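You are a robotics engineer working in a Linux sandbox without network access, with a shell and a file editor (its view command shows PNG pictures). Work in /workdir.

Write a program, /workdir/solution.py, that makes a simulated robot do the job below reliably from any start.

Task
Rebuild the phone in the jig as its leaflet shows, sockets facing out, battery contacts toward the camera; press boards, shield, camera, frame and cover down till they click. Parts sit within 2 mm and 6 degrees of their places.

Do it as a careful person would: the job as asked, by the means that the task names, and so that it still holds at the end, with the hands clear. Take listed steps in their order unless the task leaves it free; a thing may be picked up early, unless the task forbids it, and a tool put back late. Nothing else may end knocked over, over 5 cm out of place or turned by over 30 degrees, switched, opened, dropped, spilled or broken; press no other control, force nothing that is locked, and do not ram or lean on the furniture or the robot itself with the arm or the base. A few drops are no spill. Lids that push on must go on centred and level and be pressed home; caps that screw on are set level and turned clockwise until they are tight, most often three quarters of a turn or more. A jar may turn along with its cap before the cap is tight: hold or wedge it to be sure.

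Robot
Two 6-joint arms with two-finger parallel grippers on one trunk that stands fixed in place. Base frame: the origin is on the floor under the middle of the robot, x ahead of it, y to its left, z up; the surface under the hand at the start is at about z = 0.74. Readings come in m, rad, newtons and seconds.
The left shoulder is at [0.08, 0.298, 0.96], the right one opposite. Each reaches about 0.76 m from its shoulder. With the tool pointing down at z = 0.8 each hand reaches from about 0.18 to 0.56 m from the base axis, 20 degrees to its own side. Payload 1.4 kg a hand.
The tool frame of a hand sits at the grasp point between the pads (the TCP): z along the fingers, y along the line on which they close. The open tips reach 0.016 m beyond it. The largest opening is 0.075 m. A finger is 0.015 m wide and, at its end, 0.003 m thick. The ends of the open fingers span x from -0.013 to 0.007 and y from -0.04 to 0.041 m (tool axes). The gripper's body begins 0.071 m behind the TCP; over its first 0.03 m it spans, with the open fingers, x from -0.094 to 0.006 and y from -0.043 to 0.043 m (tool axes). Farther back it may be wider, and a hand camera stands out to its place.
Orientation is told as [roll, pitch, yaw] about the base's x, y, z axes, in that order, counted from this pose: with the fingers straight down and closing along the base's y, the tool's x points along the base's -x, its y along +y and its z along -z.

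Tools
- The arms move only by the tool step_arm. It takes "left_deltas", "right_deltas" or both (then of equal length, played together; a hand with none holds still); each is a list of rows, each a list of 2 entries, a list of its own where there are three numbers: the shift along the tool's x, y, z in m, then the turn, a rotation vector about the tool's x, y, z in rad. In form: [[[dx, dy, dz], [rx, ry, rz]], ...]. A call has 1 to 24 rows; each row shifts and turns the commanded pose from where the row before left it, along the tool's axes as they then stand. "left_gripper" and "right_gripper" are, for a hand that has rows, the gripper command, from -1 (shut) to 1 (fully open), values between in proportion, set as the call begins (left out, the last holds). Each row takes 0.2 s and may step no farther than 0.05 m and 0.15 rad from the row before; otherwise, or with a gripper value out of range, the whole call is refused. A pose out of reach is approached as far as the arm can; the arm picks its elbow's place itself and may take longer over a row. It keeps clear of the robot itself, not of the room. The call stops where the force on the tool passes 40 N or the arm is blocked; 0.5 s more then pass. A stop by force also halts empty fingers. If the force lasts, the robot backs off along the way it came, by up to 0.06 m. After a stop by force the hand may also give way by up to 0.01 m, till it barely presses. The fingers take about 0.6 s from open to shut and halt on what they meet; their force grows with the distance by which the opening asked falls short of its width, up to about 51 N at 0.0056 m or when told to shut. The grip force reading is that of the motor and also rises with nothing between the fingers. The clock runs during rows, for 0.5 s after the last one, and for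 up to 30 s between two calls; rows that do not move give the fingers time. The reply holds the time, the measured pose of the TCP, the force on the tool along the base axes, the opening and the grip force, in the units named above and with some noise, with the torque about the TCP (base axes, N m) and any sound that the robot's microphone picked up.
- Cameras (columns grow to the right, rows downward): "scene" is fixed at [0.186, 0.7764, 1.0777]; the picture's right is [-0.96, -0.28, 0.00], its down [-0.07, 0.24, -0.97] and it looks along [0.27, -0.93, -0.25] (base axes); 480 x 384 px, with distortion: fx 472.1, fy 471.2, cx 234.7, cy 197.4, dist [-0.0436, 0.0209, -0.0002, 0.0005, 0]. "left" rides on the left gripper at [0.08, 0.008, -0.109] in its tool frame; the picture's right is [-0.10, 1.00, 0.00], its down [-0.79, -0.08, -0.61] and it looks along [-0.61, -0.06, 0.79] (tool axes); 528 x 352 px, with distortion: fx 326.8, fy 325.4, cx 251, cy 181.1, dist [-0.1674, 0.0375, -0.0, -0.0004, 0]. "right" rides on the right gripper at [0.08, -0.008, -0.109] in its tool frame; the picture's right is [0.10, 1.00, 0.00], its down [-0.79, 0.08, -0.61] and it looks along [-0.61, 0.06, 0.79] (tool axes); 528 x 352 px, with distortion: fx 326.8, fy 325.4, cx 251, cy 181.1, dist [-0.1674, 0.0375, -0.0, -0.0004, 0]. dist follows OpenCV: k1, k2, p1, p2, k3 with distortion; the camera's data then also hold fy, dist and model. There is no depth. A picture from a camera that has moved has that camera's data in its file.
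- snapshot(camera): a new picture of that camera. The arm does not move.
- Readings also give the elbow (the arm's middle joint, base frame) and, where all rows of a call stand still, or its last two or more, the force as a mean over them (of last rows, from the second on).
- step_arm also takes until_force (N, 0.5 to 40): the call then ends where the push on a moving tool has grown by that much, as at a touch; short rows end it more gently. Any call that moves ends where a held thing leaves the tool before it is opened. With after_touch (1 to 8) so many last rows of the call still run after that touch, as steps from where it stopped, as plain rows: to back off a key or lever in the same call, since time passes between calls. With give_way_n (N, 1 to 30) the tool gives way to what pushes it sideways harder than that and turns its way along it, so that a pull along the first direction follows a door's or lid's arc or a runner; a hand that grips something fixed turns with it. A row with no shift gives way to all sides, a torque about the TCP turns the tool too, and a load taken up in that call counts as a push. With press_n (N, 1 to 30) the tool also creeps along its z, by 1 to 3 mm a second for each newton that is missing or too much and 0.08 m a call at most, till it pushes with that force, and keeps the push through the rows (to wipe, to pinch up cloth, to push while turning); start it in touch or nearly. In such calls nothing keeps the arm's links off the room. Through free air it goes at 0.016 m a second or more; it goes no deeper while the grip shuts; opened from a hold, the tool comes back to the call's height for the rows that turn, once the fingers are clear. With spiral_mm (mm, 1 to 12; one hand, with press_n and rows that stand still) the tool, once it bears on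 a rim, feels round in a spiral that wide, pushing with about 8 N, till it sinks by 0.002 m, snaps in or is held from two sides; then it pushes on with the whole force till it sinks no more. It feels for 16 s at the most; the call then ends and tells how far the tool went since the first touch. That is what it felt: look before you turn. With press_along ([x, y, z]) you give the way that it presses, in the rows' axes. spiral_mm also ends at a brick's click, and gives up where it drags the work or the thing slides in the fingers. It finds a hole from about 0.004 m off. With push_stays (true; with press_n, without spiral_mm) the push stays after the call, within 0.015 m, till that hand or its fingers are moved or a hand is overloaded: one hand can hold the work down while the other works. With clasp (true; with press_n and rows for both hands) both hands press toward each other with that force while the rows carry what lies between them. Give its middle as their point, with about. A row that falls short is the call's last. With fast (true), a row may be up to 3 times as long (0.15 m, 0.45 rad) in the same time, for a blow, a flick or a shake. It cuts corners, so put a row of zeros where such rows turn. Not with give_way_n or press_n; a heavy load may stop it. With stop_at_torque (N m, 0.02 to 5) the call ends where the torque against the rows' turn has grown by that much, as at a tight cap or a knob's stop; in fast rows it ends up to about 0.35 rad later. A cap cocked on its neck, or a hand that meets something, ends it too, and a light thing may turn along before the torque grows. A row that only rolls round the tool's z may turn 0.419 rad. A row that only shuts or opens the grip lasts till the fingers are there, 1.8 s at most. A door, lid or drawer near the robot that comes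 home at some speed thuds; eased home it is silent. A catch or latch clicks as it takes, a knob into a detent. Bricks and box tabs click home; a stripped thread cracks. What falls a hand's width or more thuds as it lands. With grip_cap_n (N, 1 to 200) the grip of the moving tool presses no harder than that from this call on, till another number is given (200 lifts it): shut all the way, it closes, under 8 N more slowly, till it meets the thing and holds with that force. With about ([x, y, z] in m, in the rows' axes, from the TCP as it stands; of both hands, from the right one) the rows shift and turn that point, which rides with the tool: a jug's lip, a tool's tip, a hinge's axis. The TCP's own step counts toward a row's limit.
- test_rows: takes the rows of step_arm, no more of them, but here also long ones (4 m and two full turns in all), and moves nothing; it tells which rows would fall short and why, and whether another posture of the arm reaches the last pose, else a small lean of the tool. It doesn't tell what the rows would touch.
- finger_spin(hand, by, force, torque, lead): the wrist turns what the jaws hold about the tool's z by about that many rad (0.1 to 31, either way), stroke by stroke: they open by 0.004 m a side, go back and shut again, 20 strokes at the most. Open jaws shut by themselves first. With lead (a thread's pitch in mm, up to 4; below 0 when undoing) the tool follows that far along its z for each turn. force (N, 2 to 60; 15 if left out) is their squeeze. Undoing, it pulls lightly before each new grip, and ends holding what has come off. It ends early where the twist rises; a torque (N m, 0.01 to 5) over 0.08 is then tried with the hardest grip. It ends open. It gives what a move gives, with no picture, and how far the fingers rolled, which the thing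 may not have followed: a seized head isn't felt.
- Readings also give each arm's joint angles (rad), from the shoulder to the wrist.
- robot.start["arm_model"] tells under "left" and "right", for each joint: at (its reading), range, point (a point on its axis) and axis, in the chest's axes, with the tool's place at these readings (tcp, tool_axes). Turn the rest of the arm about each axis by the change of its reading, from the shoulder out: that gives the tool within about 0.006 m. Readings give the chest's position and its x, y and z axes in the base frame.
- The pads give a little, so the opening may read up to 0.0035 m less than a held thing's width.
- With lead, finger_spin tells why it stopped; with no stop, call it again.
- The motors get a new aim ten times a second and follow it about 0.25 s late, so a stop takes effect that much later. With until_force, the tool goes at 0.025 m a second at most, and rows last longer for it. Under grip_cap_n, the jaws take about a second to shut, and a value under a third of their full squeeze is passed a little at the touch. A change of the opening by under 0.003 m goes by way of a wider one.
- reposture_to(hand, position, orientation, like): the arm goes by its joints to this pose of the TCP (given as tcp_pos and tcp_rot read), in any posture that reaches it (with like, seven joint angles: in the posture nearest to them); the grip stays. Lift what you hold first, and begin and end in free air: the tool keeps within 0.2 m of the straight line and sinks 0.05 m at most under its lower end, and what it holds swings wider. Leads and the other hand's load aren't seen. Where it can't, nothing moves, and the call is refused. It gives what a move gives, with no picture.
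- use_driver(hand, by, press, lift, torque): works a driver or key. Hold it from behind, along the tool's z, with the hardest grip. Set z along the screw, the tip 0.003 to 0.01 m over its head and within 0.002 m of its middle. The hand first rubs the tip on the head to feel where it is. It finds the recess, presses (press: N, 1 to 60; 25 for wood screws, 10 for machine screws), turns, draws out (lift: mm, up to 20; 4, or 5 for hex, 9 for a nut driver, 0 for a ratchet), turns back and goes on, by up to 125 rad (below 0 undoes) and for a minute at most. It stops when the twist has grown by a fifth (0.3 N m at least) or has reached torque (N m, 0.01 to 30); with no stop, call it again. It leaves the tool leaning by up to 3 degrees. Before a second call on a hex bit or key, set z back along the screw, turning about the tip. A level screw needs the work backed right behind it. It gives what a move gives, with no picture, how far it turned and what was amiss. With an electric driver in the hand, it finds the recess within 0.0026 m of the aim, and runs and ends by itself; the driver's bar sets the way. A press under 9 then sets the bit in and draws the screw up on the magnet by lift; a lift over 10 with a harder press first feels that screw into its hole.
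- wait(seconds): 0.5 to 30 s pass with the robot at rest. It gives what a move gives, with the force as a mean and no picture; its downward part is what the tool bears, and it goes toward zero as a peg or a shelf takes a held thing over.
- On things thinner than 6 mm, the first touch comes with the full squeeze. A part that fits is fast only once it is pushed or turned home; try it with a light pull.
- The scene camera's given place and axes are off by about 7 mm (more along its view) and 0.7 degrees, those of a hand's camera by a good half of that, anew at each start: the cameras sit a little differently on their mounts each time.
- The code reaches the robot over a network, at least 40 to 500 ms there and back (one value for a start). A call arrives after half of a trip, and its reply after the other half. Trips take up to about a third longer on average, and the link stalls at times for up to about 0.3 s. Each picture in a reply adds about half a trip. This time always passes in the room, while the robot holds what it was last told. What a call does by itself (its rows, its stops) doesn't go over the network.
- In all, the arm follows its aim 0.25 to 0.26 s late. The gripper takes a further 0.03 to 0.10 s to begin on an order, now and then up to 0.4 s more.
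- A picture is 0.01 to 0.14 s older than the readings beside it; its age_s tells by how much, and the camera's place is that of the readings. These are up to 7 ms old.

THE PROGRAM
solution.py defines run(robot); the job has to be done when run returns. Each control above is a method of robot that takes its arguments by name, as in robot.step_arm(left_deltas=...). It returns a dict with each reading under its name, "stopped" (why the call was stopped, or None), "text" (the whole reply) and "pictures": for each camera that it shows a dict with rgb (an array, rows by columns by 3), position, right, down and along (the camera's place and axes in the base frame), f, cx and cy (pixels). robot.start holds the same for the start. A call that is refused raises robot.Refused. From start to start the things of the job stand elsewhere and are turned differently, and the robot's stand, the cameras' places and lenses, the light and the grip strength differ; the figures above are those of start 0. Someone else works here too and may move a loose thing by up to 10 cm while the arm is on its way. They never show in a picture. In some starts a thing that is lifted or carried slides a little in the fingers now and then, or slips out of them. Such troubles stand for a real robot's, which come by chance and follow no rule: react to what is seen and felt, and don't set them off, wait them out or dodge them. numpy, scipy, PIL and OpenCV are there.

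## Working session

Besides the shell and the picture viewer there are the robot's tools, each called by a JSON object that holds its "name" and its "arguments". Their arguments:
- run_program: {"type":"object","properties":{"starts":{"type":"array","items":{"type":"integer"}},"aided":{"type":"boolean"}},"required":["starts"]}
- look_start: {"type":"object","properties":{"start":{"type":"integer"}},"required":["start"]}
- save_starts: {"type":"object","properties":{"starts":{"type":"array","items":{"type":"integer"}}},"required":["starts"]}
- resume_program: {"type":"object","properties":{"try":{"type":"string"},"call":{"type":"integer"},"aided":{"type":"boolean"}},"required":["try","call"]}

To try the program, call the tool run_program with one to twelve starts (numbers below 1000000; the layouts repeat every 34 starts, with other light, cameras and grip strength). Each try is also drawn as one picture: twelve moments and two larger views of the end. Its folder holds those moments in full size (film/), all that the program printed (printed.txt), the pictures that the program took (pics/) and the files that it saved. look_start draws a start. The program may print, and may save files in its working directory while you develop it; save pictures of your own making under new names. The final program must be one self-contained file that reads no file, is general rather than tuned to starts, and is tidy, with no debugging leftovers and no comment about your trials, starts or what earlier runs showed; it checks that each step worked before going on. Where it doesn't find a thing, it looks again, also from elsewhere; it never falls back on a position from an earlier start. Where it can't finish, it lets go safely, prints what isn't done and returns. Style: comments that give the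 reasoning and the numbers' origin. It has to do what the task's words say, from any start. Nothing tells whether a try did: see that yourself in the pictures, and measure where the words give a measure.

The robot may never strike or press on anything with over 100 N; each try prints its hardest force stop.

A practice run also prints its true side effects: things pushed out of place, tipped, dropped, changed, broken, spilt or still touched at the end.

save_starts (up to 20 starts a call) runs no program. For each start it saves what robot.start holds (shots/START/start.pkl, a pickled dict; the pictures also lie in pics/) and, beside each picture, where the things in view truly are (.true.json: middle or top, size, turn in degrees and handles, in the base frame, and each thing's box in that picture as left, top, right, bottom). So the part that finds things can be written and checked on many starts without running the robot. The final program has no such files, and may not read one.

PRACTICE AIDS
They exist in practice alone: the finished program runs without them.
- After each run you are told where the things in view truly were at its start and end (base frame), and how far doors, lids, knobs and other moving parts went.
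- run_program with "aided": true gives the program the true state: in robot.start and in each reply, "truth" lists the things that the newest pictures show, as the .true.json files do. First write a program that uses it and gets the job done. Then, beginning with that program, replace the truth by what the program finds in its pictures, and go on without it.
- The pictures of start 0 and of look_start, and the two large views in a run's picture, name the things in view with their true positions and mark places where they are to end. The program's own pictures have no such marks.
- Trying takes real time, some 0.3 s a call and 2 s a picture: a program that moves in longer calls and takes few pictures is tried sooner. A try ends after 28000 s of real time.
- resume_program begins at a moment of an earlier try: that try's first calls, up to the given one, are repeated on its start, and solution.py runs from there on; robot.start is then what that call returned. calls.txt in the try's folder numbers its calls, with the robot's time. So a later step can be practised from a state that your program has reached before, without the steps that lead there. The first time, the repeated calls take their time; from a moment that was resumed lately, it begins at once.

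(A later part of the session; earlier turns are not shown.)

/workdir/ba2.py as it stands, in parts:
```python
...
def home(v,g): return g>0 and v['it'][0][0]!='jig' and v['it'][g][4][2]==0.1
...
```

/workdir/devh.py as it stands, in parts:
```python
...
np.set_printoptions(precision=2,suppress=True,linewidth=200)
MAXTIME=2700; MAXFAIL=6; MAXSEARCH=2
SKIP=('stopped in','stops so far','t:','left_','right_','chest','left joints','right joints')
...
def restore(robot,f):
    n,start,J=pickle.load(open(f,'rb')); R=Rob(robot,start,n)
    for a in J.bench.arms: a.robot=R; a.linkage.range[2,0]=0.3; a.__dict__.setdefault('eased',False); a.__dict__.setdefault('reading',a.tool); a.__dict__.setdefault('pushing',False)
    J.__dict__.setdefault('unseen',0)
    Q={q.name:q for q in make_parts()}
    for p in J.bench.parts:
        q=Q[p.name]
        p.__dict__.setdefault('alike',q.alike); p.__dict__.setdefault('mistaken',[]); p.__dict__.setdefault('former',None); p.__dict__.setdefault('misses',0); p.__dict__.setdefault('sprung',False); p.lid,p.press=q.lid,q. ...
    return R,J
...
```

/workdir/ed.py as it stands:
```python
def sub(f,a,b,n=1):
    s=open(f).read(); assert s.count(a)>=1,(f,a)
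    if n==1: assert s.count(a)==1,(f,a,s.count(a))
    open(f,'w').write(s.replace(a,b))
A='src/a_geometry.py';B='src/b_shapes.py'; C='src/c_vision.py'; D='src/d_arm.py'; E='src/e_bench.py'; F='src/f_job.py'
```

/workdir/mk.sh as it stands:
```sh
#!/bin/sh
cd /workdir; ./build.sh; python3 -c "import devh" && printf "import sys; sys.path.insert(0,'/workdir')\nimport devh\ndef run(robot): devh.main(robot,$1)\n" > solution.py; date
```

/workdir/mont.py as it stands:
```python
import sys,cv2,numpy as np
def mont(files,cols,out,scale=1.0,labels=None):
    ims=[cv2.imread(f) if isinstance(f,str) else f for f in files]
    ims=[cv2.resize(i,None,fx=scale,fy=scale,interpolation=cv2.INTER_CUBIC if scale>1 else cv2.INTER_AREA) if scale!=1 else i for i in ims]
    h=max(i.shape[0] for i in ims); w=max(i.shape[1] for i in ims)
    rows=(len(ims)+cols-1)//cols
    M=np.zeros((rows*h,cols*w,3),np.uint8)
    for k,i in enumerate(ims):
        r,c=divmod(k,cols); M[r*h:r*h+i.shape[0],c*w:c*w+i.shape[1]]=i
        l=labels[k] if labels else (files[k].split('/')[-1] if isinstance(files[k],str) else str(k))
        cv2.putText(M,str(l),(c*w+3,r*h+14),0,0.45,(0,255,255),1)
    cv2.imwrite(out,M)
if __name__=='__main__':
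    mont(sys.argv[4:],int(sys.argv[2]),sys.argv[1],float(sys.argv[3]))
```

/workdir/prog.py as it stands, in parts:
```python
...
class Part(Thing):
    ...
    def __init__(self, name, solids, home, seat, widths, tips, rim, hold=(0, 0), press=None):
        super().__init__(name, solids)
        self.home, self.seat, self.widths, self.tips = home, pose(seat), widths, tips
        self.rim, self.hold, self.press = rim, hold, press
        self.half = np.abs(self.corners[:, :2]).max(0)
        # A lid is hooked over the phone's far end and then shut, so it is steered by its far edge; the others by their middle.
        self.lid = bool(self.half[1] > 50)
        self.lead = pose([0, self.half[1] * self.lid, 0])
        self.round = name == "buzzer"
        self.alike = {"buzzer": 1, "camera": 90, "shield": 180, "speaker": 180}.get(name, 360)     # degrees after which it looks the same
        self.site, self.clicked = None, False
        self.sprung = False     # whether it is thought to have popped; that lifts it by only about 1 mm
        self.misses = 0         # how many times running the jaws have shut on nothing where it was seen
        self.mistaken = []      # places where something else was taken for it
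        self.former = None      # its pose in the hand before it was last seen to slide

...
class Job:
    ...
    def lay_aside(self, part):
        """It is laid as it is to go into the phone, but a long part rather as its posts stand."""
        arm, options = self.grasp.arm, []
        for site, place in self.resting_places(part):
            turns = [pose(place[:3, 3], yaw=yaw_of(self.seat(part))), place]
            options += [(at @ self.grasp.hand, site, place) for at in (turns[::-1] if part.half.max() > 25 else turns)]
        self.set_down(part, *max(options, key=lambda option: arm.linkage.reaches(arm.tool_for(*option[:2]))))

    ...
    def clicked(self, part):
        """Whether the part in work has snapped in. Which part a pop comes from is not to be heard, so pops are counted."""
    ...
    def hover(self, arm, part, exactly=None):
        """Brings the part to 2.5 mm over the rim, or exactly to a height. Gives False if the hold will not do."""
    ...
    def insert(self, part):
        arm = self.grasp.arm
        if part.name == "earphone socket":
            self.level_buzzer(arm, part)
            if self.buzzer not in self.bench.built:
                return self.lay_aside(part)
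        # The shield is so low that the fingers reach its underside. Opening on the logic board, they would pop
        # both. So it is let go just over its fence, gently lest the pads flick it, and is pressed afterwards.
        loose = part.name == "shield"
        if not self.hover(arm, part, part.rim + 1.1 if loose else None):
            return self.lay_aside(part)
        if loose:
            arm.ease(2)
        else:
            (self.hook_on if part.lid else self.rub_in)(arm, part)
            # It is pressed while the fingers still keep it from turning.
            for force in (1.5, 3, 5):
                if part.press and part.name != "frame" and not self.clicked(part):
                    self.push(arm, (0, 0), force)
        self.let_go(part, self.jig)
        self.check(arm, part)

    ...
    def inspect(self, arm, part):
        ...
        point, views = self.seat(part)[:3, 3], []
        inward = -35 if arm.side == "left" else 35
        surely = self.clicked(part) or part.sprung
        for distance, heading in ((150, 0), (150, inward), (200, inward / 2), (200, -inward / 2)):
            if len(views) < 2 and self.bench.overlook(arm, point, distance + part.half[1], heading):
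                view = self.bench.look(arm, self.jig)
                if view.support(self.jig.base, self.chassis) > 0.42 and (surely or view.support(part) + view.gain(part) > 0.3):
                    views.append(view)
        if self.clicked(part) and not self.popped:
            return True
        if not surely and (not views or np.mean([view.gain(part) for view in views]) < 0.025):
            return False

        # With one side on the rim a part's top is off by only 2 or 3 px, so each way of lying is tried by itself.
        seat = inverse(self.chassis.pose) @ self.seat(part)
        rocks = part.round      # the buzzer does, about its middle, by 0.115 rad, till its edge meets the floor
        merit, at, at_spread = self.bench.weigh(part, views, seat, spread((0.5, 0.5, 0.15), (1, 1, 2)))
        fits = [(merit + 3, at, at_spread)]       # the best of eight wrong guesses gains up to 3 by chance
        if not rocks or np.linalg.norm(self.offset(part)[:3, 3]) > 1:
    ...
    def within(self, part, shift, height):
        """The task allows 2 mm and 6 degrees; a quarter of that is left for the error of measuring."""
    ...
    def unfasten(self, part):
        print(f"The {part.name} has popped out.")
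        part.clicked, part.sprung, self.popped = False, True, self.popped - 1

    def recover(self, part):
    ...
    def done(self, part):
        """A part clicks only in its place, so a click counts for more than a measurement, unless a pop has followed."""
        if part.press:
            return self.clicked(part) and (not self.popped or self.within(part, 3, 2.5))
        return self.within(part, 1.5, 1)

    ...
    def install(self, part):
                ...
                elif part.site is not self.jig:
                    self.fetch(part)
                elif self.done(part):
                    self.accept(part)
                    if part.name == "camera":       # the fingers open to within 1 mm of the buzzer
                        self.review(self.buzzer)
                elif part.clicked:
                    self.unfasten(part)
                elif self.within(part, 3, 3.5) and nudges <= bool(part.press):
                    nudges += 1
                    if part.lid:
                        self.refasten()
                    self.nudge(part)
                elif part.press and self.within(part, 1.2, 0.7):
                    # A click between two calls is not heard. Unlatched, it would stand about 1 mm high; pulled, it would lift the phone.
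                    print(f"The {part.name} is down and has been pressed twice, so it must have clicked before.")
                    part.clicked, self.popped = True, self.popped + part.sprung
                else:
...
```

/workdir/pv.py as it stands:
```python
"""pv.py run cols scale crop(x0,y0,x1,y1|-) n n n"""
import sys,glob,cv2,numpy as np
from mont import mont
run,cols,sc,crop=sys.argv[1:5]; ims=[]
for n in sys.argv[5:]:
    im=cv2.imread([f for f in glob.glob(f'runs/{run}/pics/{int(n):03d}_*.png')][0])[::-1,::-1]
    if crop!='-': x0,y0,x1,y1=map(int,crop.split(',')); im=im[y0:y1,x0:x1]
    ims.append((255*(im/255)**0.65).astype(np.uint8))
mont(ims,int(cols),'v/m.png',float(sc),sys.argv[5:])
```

View /workdir/v/m1.png

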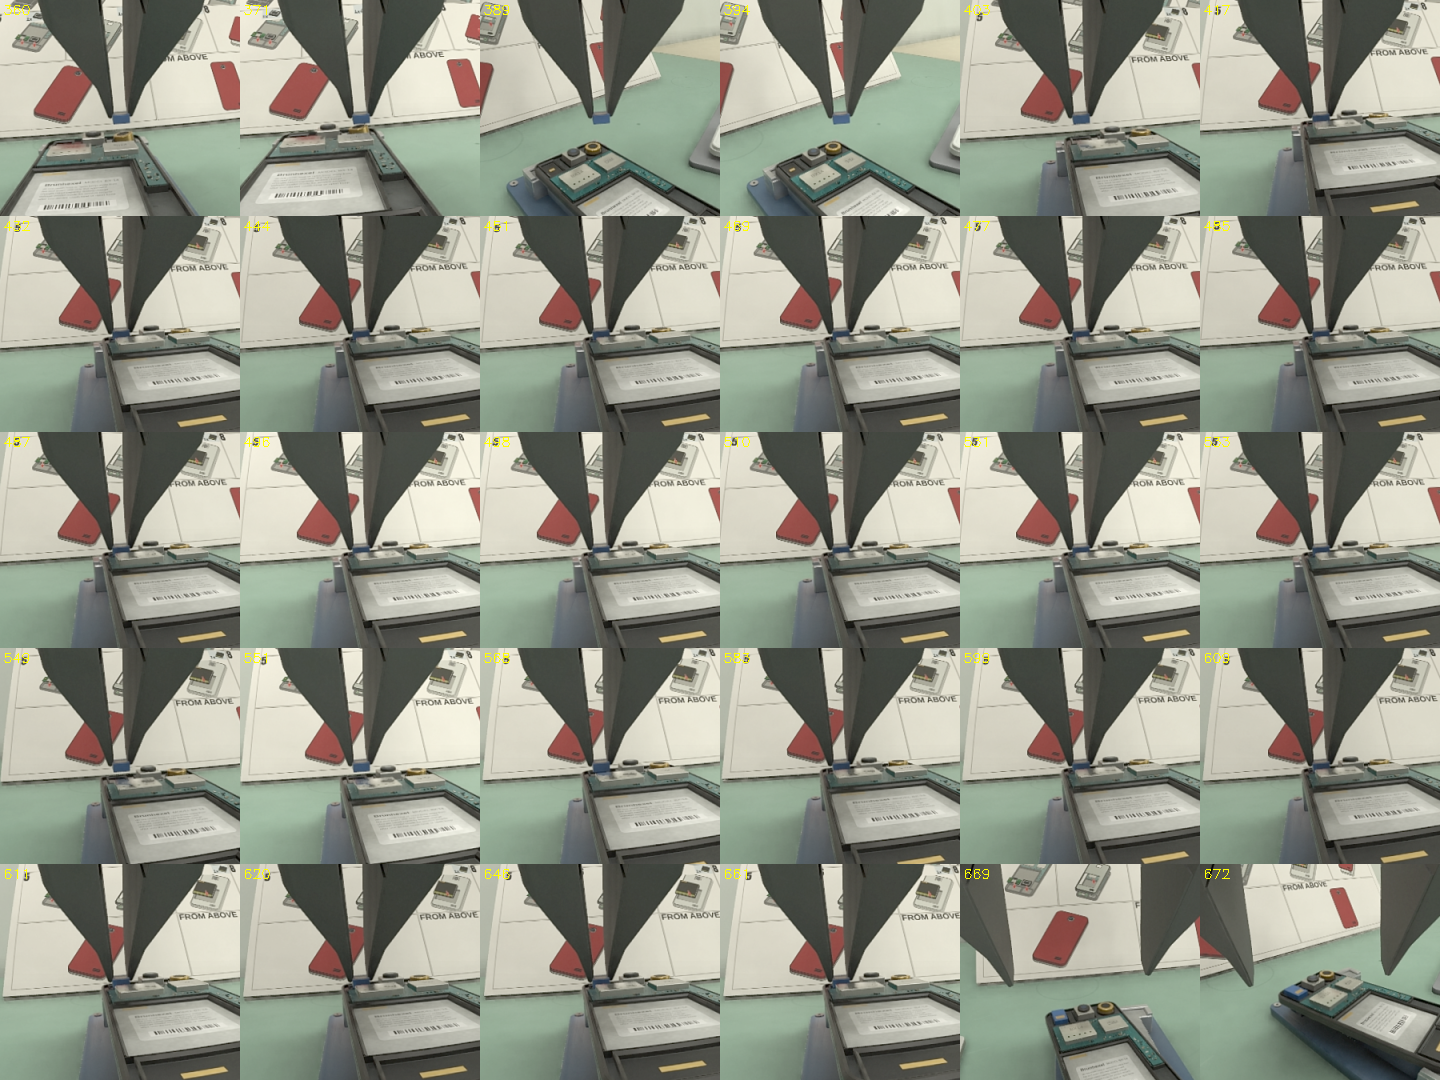

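View /workdir/v/m2.png

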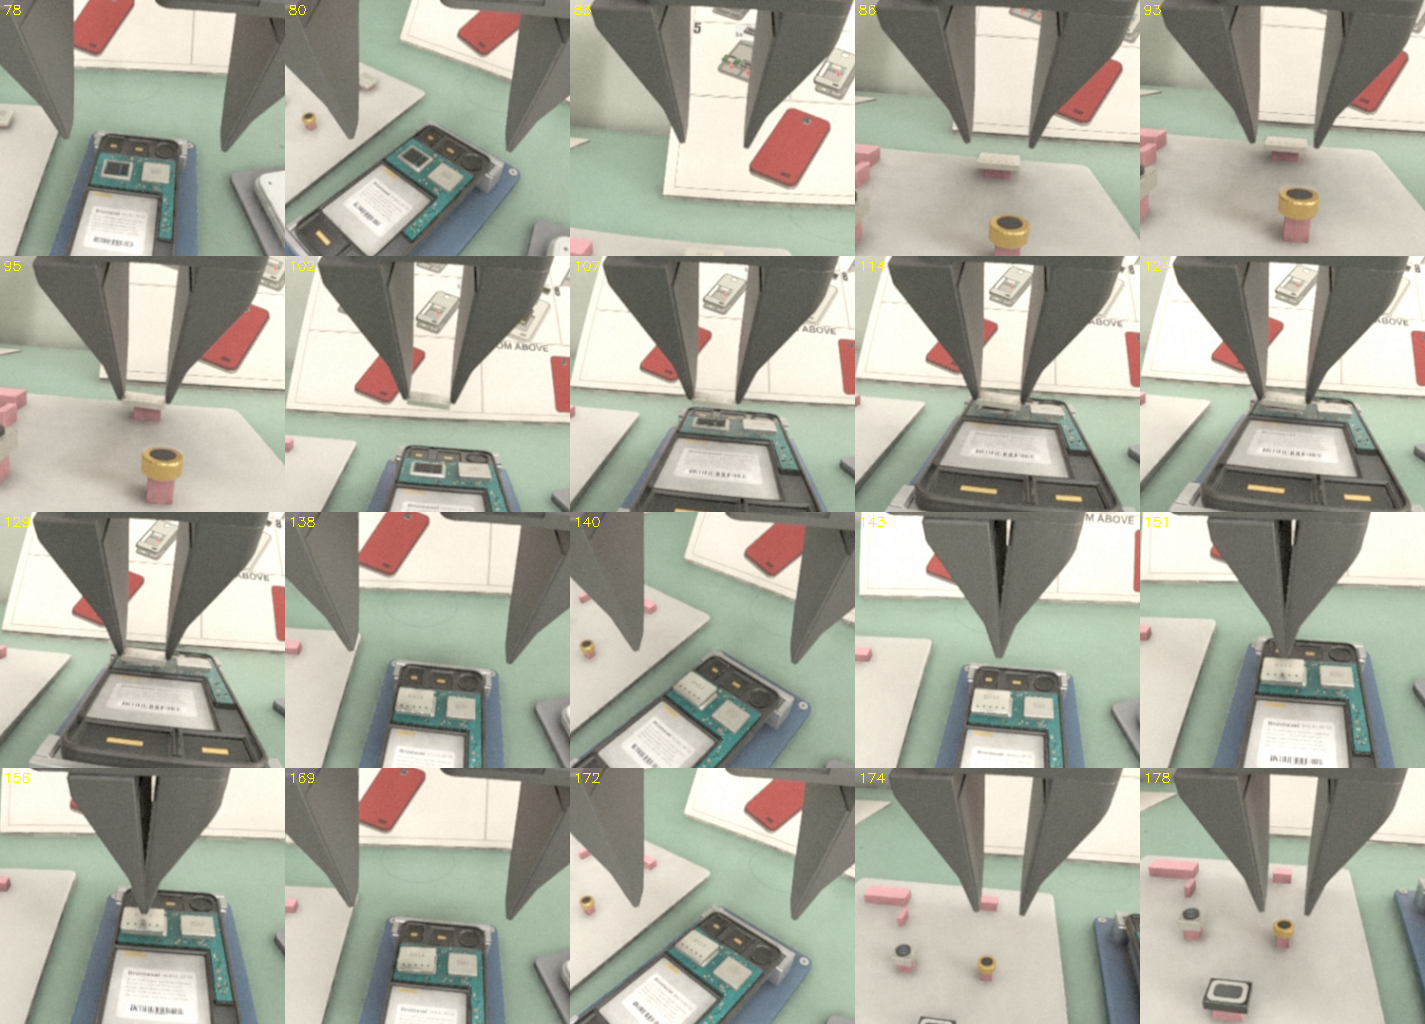

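```bash
cd /workdir; python3 pv.py 076_start198 4 1.5 170,100,410,300 169 172 550 552 660 666 678 680 682 687 691 700; for s in 075_start190 075_start186 075_start178; do awk '/TAMPED/,/===== port/' runs/$s/printed.txt | grep -v '^ gain\|weigh\|lift\|creep' | cut -c1-190; done
```

```text
TAMPED[305]
 look[307] r 0.3s lag0.3 q0.62 d [-0.3 -0.   0.1  0.   0.   0. ] jig0.60 cha0.61 buz0.88 fin0.68 ear0.39
 look[309] r 0.5s lag0.4 q0.71 d [ 0.2 -0.2  0.2 -0.  -0.  -0.1] jig0.77 cha0.69 buz0.87 fin0.64 ear0.47
INSPECT[309] buzzer [ 0.2 -0.4 -0.1  0.6  0.3 -0. ] sd [0.2 0.2 0.1 0.9 0.9 2. ] False 0
   TRUTH[309] buzzer xy [-0.1  0.3] yaw -3.0 tilt 1 [0.767, 0.772] chassis [0.523, -0.102, 0.767] -90.0
The buzzer lies 0.5 mm and 0.6 degrees off its place.
 look[311] r 0.4s lag0.7 q0.65 d [ 0.   0.2 -0.6 -0.   0.   0.1] jig0.50 cha0.66 fin0.70 ear0.14
.look[311]  edge [ 3.6 -0.9 37.6 -1.2 -0.4  0.1] F [ 3.3  0.9 -0.9] tips [ 0.  -0.6  1.5] 7.8
 look[316] r 0.5s lag1.0 q0.63 d [ 0.5  0.2  0.2  0.   0.1 -0. ] jig0.39 cha0.64 fin0.65 ear0.44
.look[316]  edge [-0.6  0.5 10.5  0.2  0.3 -0.3] F [3.  2.3 0.5] tips [ 0.  -0.5  1.5] 7.8
 look[321] r 0.6s lag0.2 q0.63 d [-0.6 -0.4 -0.1  0.  -0.  -0.1] jig0.53 cha0.64 fin0.67 ear0.38
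.look[321]  edge [-0.3 -1.1  3.3 -0.4  0.1 -0. ] F [-2.3 -0.2  0.6] tips [ 0.  -0.5  1.5] 7.8
hover[321]  edge [-0.3 -1.1  3.3 -0.4  0.1 -0. ] F [-2.3 -0.2  0.6] tips [ 0.  -0.5  1.5] 7.8
 look[327] r 0.6s lag0.2 q0.61 d [-0.4 -0.2  0.1  0.1  0.  -0. ] jig0.58 cha0.62 fin0.63 ear0.29
.look[327]  edge [-0.4 -0.5  1.4 -0.2  0.2 -0.1] F [-3.1 -2.1  0.8] tips [ 0.  -0.5  1.4] 7.8
  steer[327] (-0.3 -1.1 3.3|0.2 -2.3 0.6) (0.3 -1.6 2.1|1.0 -0.9 2.1) (0.2 -1.6 1.7|0.4 -1.3 1.1) (-0.3 -0.6 1.4|1.2 -2.3 1.6) (-0.3 -0.6 1.5|1.1 -3.3 1.7) (-0.5 -0.4 1.1|2.1 -3.1 0.8)
 look[329] r 0.6s lag1.1 q0.61 d [ 0.1 -0.2  0.2  0.  -0.   0.1] jig0.56 cha0.61 fin0.63 ear0.27
.look[329]  edge [-0.1  0.4  0.7  0.  -0.1  0.3] F [-2.1  0.4  2.2] tips [-0.  -0.5  1.5] 7.8
  steer[329] (-0.4 -0.5 1.4|2.1 -3.1 0.8) (-0.2 0.5 0.5|-0.4 -2.1 2.2)
rubbed[329]  edge [-0.1  0.4  0.7  0.  -0.1  0.3] F [-2.1  0.4  2.2] tips [-0.  -0.5  1.5] 7.8
 look[336] r 0.3s lag0.3 q0.59 d [-0.1 -0.2  0.  -0.1  0.   0. ] jig0.61 cha0.58 ear0.62 fin0.85
 look[338] r 0.3s lag0.2 q0.69 d [-0.1  0.2 -0.3  0.   0.1  0. ] jig0.69 cha0.70 ear0.67 fin0.70
INSPECT[338] earphone socket [-0.   0.1  0.1 -0.4  0.2  0. ] sd [0.2 0.2 0.1 0.8 0.9 1.1] False 0
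   TRUTH[338] earphone socket xy [-0.4  0.5] yaw 0.0 tilt 0 [0.767, 0.772] chassis [0.523, -0.102, 0.767] -90.0
   TRUTH[338] buzzer xy [-0.1  0.3] yaw -3.0 tilt 0 [0.767, 0.772] chassis [0.523, -0.102, 0.767] -90.0
The earphone socket lies 0.1 mm and 0.4 degrees off its place.
===== port board
TAMPED[381]
 look[383] l 0.5s lag0.3 q0.74 d [ 0.   0.2  0.4 -0.  -0.  -0. ] jig0.67 cha0.74 buz0.85 fin0.67 ear0.48
 look[385] l 0.5s lag0.5 q0.67 d [-0.1 -0.3 -0.3  0.   0.1  0. ] jig0.56 cha0.68 buz0.80 fin0.69 ear0.58
INSPECT[385] buzzer [-0.2 -0.7 -0.1  0.2  0.1 -0. ] sd [0.2 0.3 0.1 0.8 0.9 2. ] False 0
   TRUTH[385] buzzer xy [-0.1  0.3] yaw 17.0 tilt 0 [0.767, 0.772] chassis [0.523, -0.052, 0.767] -90.0
The buzzer lies 0.7 mm and 0.2 degrees off its place.
 look[387] l 0.3s lag0.7 q0.70 d [-0.8 -0.1 -1.5  0.1  0.   0. ] jig0.37 cha0.72 fin0.68 ear0.54
.look[387]  edge [-4.9 -1.3 31.3 -1.2  0.8 -0.6] F [ 4.5 -4.  -0.6] tips [-0.1 -0.2  2.7] 8.1
 look[391] l 0.4s lag0.9 q0.66 d [ 0.4 -0.4  1.5  0.  -0.  -0. ] jig0.50 cha0.67 fin0.67 ear0.58
.look[391]  edge [ 1.1  0.1 13.3  0.1 -0.5  0.2] F [0.1 1.5 0.9] tips [-0.1 -0.1  2.7] 8.1
 look[400] l 0.4s lag0.6 q0.66 d [ 0.2 -0.1 -0.   0.   0.1 -0.1] jig0.50 cha0.66 fin0.65 ear0.53
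.look[400]  edge [-0.3  0.2  3.2 -0.2  0.1 -0. ] F [-2.6  2.6  0.6] tips [-0.1 -0.2  2.7] 8.1
hover[400]  edge [-0.3  0.2  3.2 -0.2  0.1 -0. ] F [-2.6  2.6  0.6] tips [-0.1 -0.2  2.7] 8.1
 look[406] l 0.5s lag0.6 q0.65 d [-0.   0.1  0.3  0.  -0.1 -0.1] jig0.41 cha0.66 fin0.68 ear0.53
.look[406]  edge [-0.2  0.2  1.4 -0.8 -0.2  0.2] F [-2.8  2.8  1.5] tips [-0.2 -0.2  2.7] 8.1
  steer[406] (-0.3 0.2 3.2|-2.6 -2.6 0.6) (0.2 -0.0 3.5|-2.5 -3.2 0.2) (0.0 -0.2 2.4|-4.6 -5.3 1.5) (0.2 0.5 2.7|-1.0 -0.7 -0.5) (0.1 0.1 1.4|-1.3 -1.6 0.4) (-0.0 0.1 1.3|-2.8 -2.8 1.5)
 look[412] l 0.5s lag0.6 q0.64 d [-0.   0.1  0.5 -0.  -0.1  0.1] jig0.48 cha0.64 fin0.65 ear0.53
.look[412]  edge [ 0.6  1.4  1.1 -0.3 -0.3  0.1] F [-5.2  3.2  3.4] tips [-0.3 -0.2  2.7] 8.1
  steer[412] (-0.2 0.2 1.4|-2.8 -2.8 1.5) (0.1 0.6 1.0|-3.2 -3.8 1.0) (0.8 1.3 1.9|0.7 -1.0 -0.3) (0.6 1.2 1.2|-2.1 -2.2 1.7) (0.6 1.3 1.3|-0.6 -1.3 1.3) (0.6 1.2 0.8|-3.3 -5.2 3.4)
 look[415] l 0.4s lag0.8 q0.66 d [ 0.1  0.  -0.  -0.  -0.1  0. ] jig0.48 cha0.66 fin0.66 ear0.58
.look[415]  edge [ 0.1  0.6  0.  -0.6  0.1 -0.4] F [-1.8  2.   0.6] tips [-0.3 -0.2  2.7] 8.1
  steer[415] (0.6 1.4 1.1|-3.3 -5.2 3.4) (0.3 1.5 1.2|-1.6 -3.2 1.4) (-0.6 0.2 0.3|-2.0 -1.8 0.6)
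rubbed[415]  edge [ 0.1  0.6  0.  -0.6  0.1 -0.4] F [-1.8  2.   0.6] tips [-0.3 -0.2  2.7] 8.1
 look[422] l 0.3s lag0.7 q0.77 d [-0.3 -0.   0.2 -0.  -0.1 -0.1] jig0.70 cha0.78 ear0.75 fin0.65
 look[424] l 0.3s lag0.7 q0.65 d [-0.8  0.5 -0.2  0.  -0.   0. ] jig0.66 cha0.64 ear0.79 fin0.79
INSPECT[424] earphone socket [-0.1 -0.   0.   0.2 -0.2  0.3] sd [0.2 0.2 0.1 0.7 0.9 1.2] False 0
   TRUTH[424] earphone socket xy [-0.4 -0.5] yaw 0.0 tilt 0 [0.767, 0.772] chassis [0.523, -0.052, 0.767] -90.0
   TRUTH[424] buzzer xy [-0.1  0.3] yaw 20.0 tilt 0 [0.767, 0.772] chassis [0.523, -0.052, 0.767] -90.0
The earphone socket lies 0.1 mm and 0.4 degrees off its place.
===== port board
TAMPED[319]
 look[321] r 0.8s lag0.1 q0.65 d [ 0.3 -0.1  0.2  0.1  0.  -0. ] jig0.54 cha0.66 buz0.85 fin0.76 ear0.48
 look[323] r 0.7s lag0.2 q0.68 d [-0.  -0.1 -0.  -0.   0.   0.1] jig0.54 cha0.71 buz0.44 fin0.75 ear0.37
INSPECT[323] buzzer [ 0.1 -0.5 -0.   0.3  0.2  0. ] sd [0.2 0.3 0.1 0.9 0.9 2. ] False 0
   TRUTH[323] buzzer xy [-0.1 -0.7] yaw 0.0 tilt 1 [0.767, 0.772] chassis [0.523, -0.052, 0.767] -90.0
The buzzer lies 0.5 mm and 0.4 degrees off its place.
 look[325] r 0.8s lag0.6 q0.65 d [-0.5  0.2 -0.5  0.   0.2  0.2] jig0.50 cha0.67 fin0.74 ear0.44
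.look[325]  edge [ 5.2 -1.1 33.7 -3.6 -0.8  0.3] F [ 4.   2.1 -1. ] tips [-0.1  0.9  1.6] 7.8
 look[331] r 0.4s lag0.6 q0.64 d [ 0.5 -0.3  0.9 -0.  -0.1 -0. ] jig0.32 cha0.66 fin0.74 ear0.54
.look[331]  edge [-0.1 -0.5  9.7  0.3  0.3 -0.1] F [-1.4 -0.4  0.6] tips [-0.1  1.   1.6] 7.8
 look[334] r 0.5s lag0.7 q0.65 d [-0.   0.1 -0.5  0.   0.1  0. ] jig0.36 cha0.66 fin0.75 ear0.26
.look[334]  edge [ 0.3 -0.8  4.7  0.1  0.1  0.1] F [1.9 0.3 1. ] tips [-0.1  1.1  1.6] 7.8
hover[334]  edge [ 0.3 -0.8  4.7  0.1  0.1  0.1] F [1.9 0.3 1. ] tips [-0.1  1.1  1.6] 7.8
 look[340] r 0.5s lag0.3 q0.63 d [-0.4  0.1 -0.   0.1 -0.   0.1] jig0.31 cha0.64 fin0.75 ear0.38
.look[340]  edge [-1.2  0.6  1.9  0.3  0.5 -0.2] F [-1.4 -1.7  0.7] tips [-0.1  1.2  1.5] 7.8
  steer[340] (0.3 -0.8 4.7|-0.4 1.9 1.0) (0.7 -1.2 2.8|3.7 -3.8 1.9) (0.7 -1.5 1.5|1.5 -3.5 2.1) (-0.6 0.8 2.2|3.3 -3.8 0.9) (-1.1 0.9 2.1|0.6 -0.7 1.3) (-1.0 1.2 1.7|1.8 -1.3 0.7)
 look[348] r 0.5s lag0.6 q0.63 d [-0.1  0.1 -0.2  0.   0.   0.1] jig0.34 cha0.64 fin0.73 ear0.41
.look[348]  edge [-0.6  0.5  1.6  0.5  0.1  0.4] F [-0.7 -0.5  1.5] tips [-0.1  1.2  1.5] 7.8
  steer[348] (-1.2 0.6 1.9|1.8 -1.3 0.7) (-1.1 0.6 1.9|0.6 -0.8 1.7) (-1.0 0.4 1.9|0.6 0.2 1.3) (-0.5 0.2 1.1|0.9 -2.6 1.2) (-0.6 0.2 1.1|0.7 -2.2 0.7) (-0.5 0.5 1.7|-0.5 1.1 0.4) (-0.5 0.3 
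 look[355] r 0.5s lag0.5 q0.63 d [ 0.3 -0.   0.2  0.1  0.1  0.1] jig0.33 cha0.64 fin0.71 ear0.34
.look[355]  edge [ 0.2 -0.3  0.6  0.4  0.   0.2] F [-3.6 -3.1  1.6] tips [-0.1  1.2  1.5] 7.8
  steer[355] (-0.6 0.5 1.6|0.5 -0.7 1.5) (-0.7 0.5 1.6|-1.1 1.2 2.5) (0.1 -0.7 0.8|3.4 -4.6 1.4) (0.2 -0.9 0.7|0.9 -1.7 1.2) (0.1 -0.6 0.4|3.5 -4.3 1.9) (-0.1 -0.6 0.6|3.3 -3.4 1.6)
rubbed[355]  edge [ 0.2 -0.3  0.6  0.4  0.   0.2] F [-3.6 -3.1  1.6] tips [-0.1  1.2  1.5] 7.8
 look[362] r 0.3s lag0.1 q0.63 d [-0.6  0.3  0.4 -0.1  0.1  0. ] jig0.47 cha0.66 ear0.63 fin0.78
 look[364] r 0.4s lag0.3 q0.63 d [ 0.1  0.1 -0.6 -0.1  0.1  0.1] jig0.37 cha0.66 ear0.79 fin0.80
INSPECT[364] earphone socket [ 0.2  0.1  0.  -0.6  0.3  0.3] sd [0.2 0.2 0.1 0.7 0.9 1.1] False 0
   TRUTH[364] earphone socket xy [-0.4 -0.5] yaw 1.0 tilt 0 [0.767, 0.772] chassis [0.523, -0.052, 0.767] -90.0
   TRUTH[364] buzzer xy [-0.1 -0.7] yaw 0.0 tilt 0 [0.767, 0.772] chassis [0.523, -0.052, 0.767] -90.0
The earphone socket lies 0.2 mm and 0.7 degrees off its place.
===== port board
```

View /workdir/v/m.png

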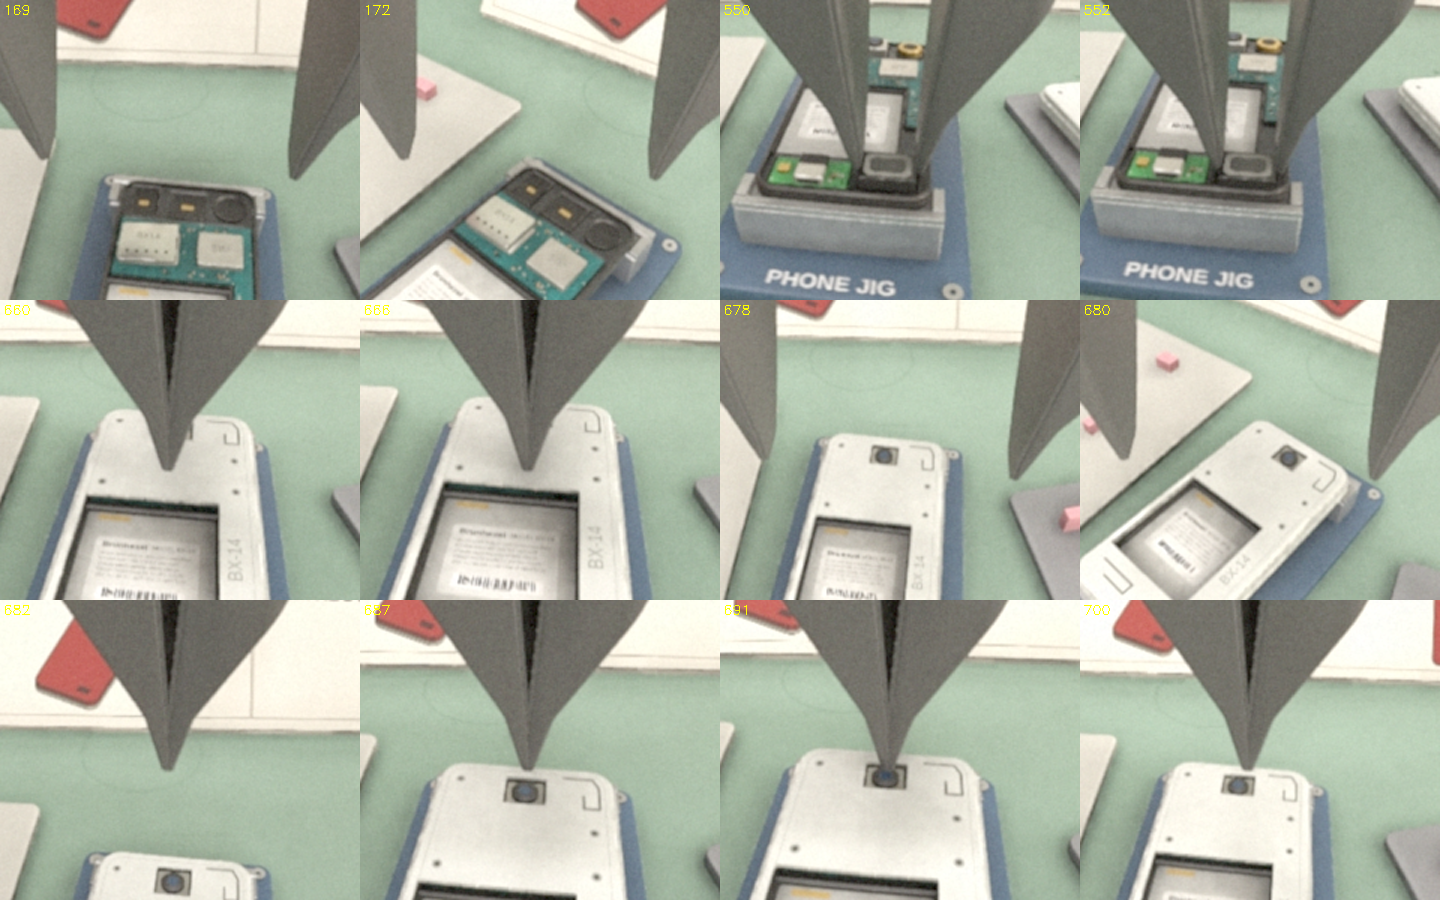

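```bash
cd /workdir; cp prog.py old/prog_076.py; cat > p_2.py <<'E'
from ed import *
sub(F,'''        if self.clicked(part) and not self.popped:
            return True
''','''        if self.clicked(part) and not self.popped and not part.stacked:
            return True
''')
sub(F,'''            return self.clicked(part) and (not self.popped or self.within(part, 3, 2.5))
''','''            return self.clicked(part) and (self.within(part, 2 if part.stacked else 3, 2.5) or not (self.popped or part.stacked))
''')
sub(F,'''        """A part clicks only in its place, so a click counts for more than a measurement, unless a pop has followed."""''',
'''        """A part clicks only in its place, so a click counts for more than a measurement, if it is surely its own and no pop has followed."""''')
sub(F,'''        part.clicked, part.sprung, self.popped = False, True, self.popped - 1
''','''        part.clicked, part.sprung, self.popped = False, True, max(0, self.popped - 1)
''')
sub(F,'''                elif self.within(part, 3, 3.5) and nudges <= bool(part.press):
''','''                elif self.within(part, 1.7 if part.stacked else 3, 3.5) and nudges <= bool(part.press):
''')
sub(F,'''        loose = part.name == "shield"
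        if not self.hover(arm, part, part.rim + 1.1 if loose else None):
            return self.lay_aside(part)
        if loose:
''','''        if not self.hover(arm, part, part.rim + 1.1 if part.stacked else None):
            return self.lay_aside(part)
        if part.stacked:
''')
sub(E,'''        self.round = name == "buzzer"
''','''        self.round = name == "buzzer"
        # The shield goes on the logic board, so a click under it may be that one's. With a wall on its fence, it cannot be rubbed home.
        self.stacked = name == "shield"
''')
E
python3 p_2.py; sed -i 's/^MAXTIME=2700/MAXTIME=760/' devh.py; sed -i "s/p.seat,p.rim,p.round,p.tips=q.seat,q.rim,q.round,q.tips/p.seat,p.rim,p.round,p.tips,p.stacked=q.seat,q.rim,q.round,q.tips,q.stacked/" devh.py; ./mk.sh "None,[0,1,2,3,4]"
```

```text
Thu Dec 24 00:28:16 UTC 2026
```

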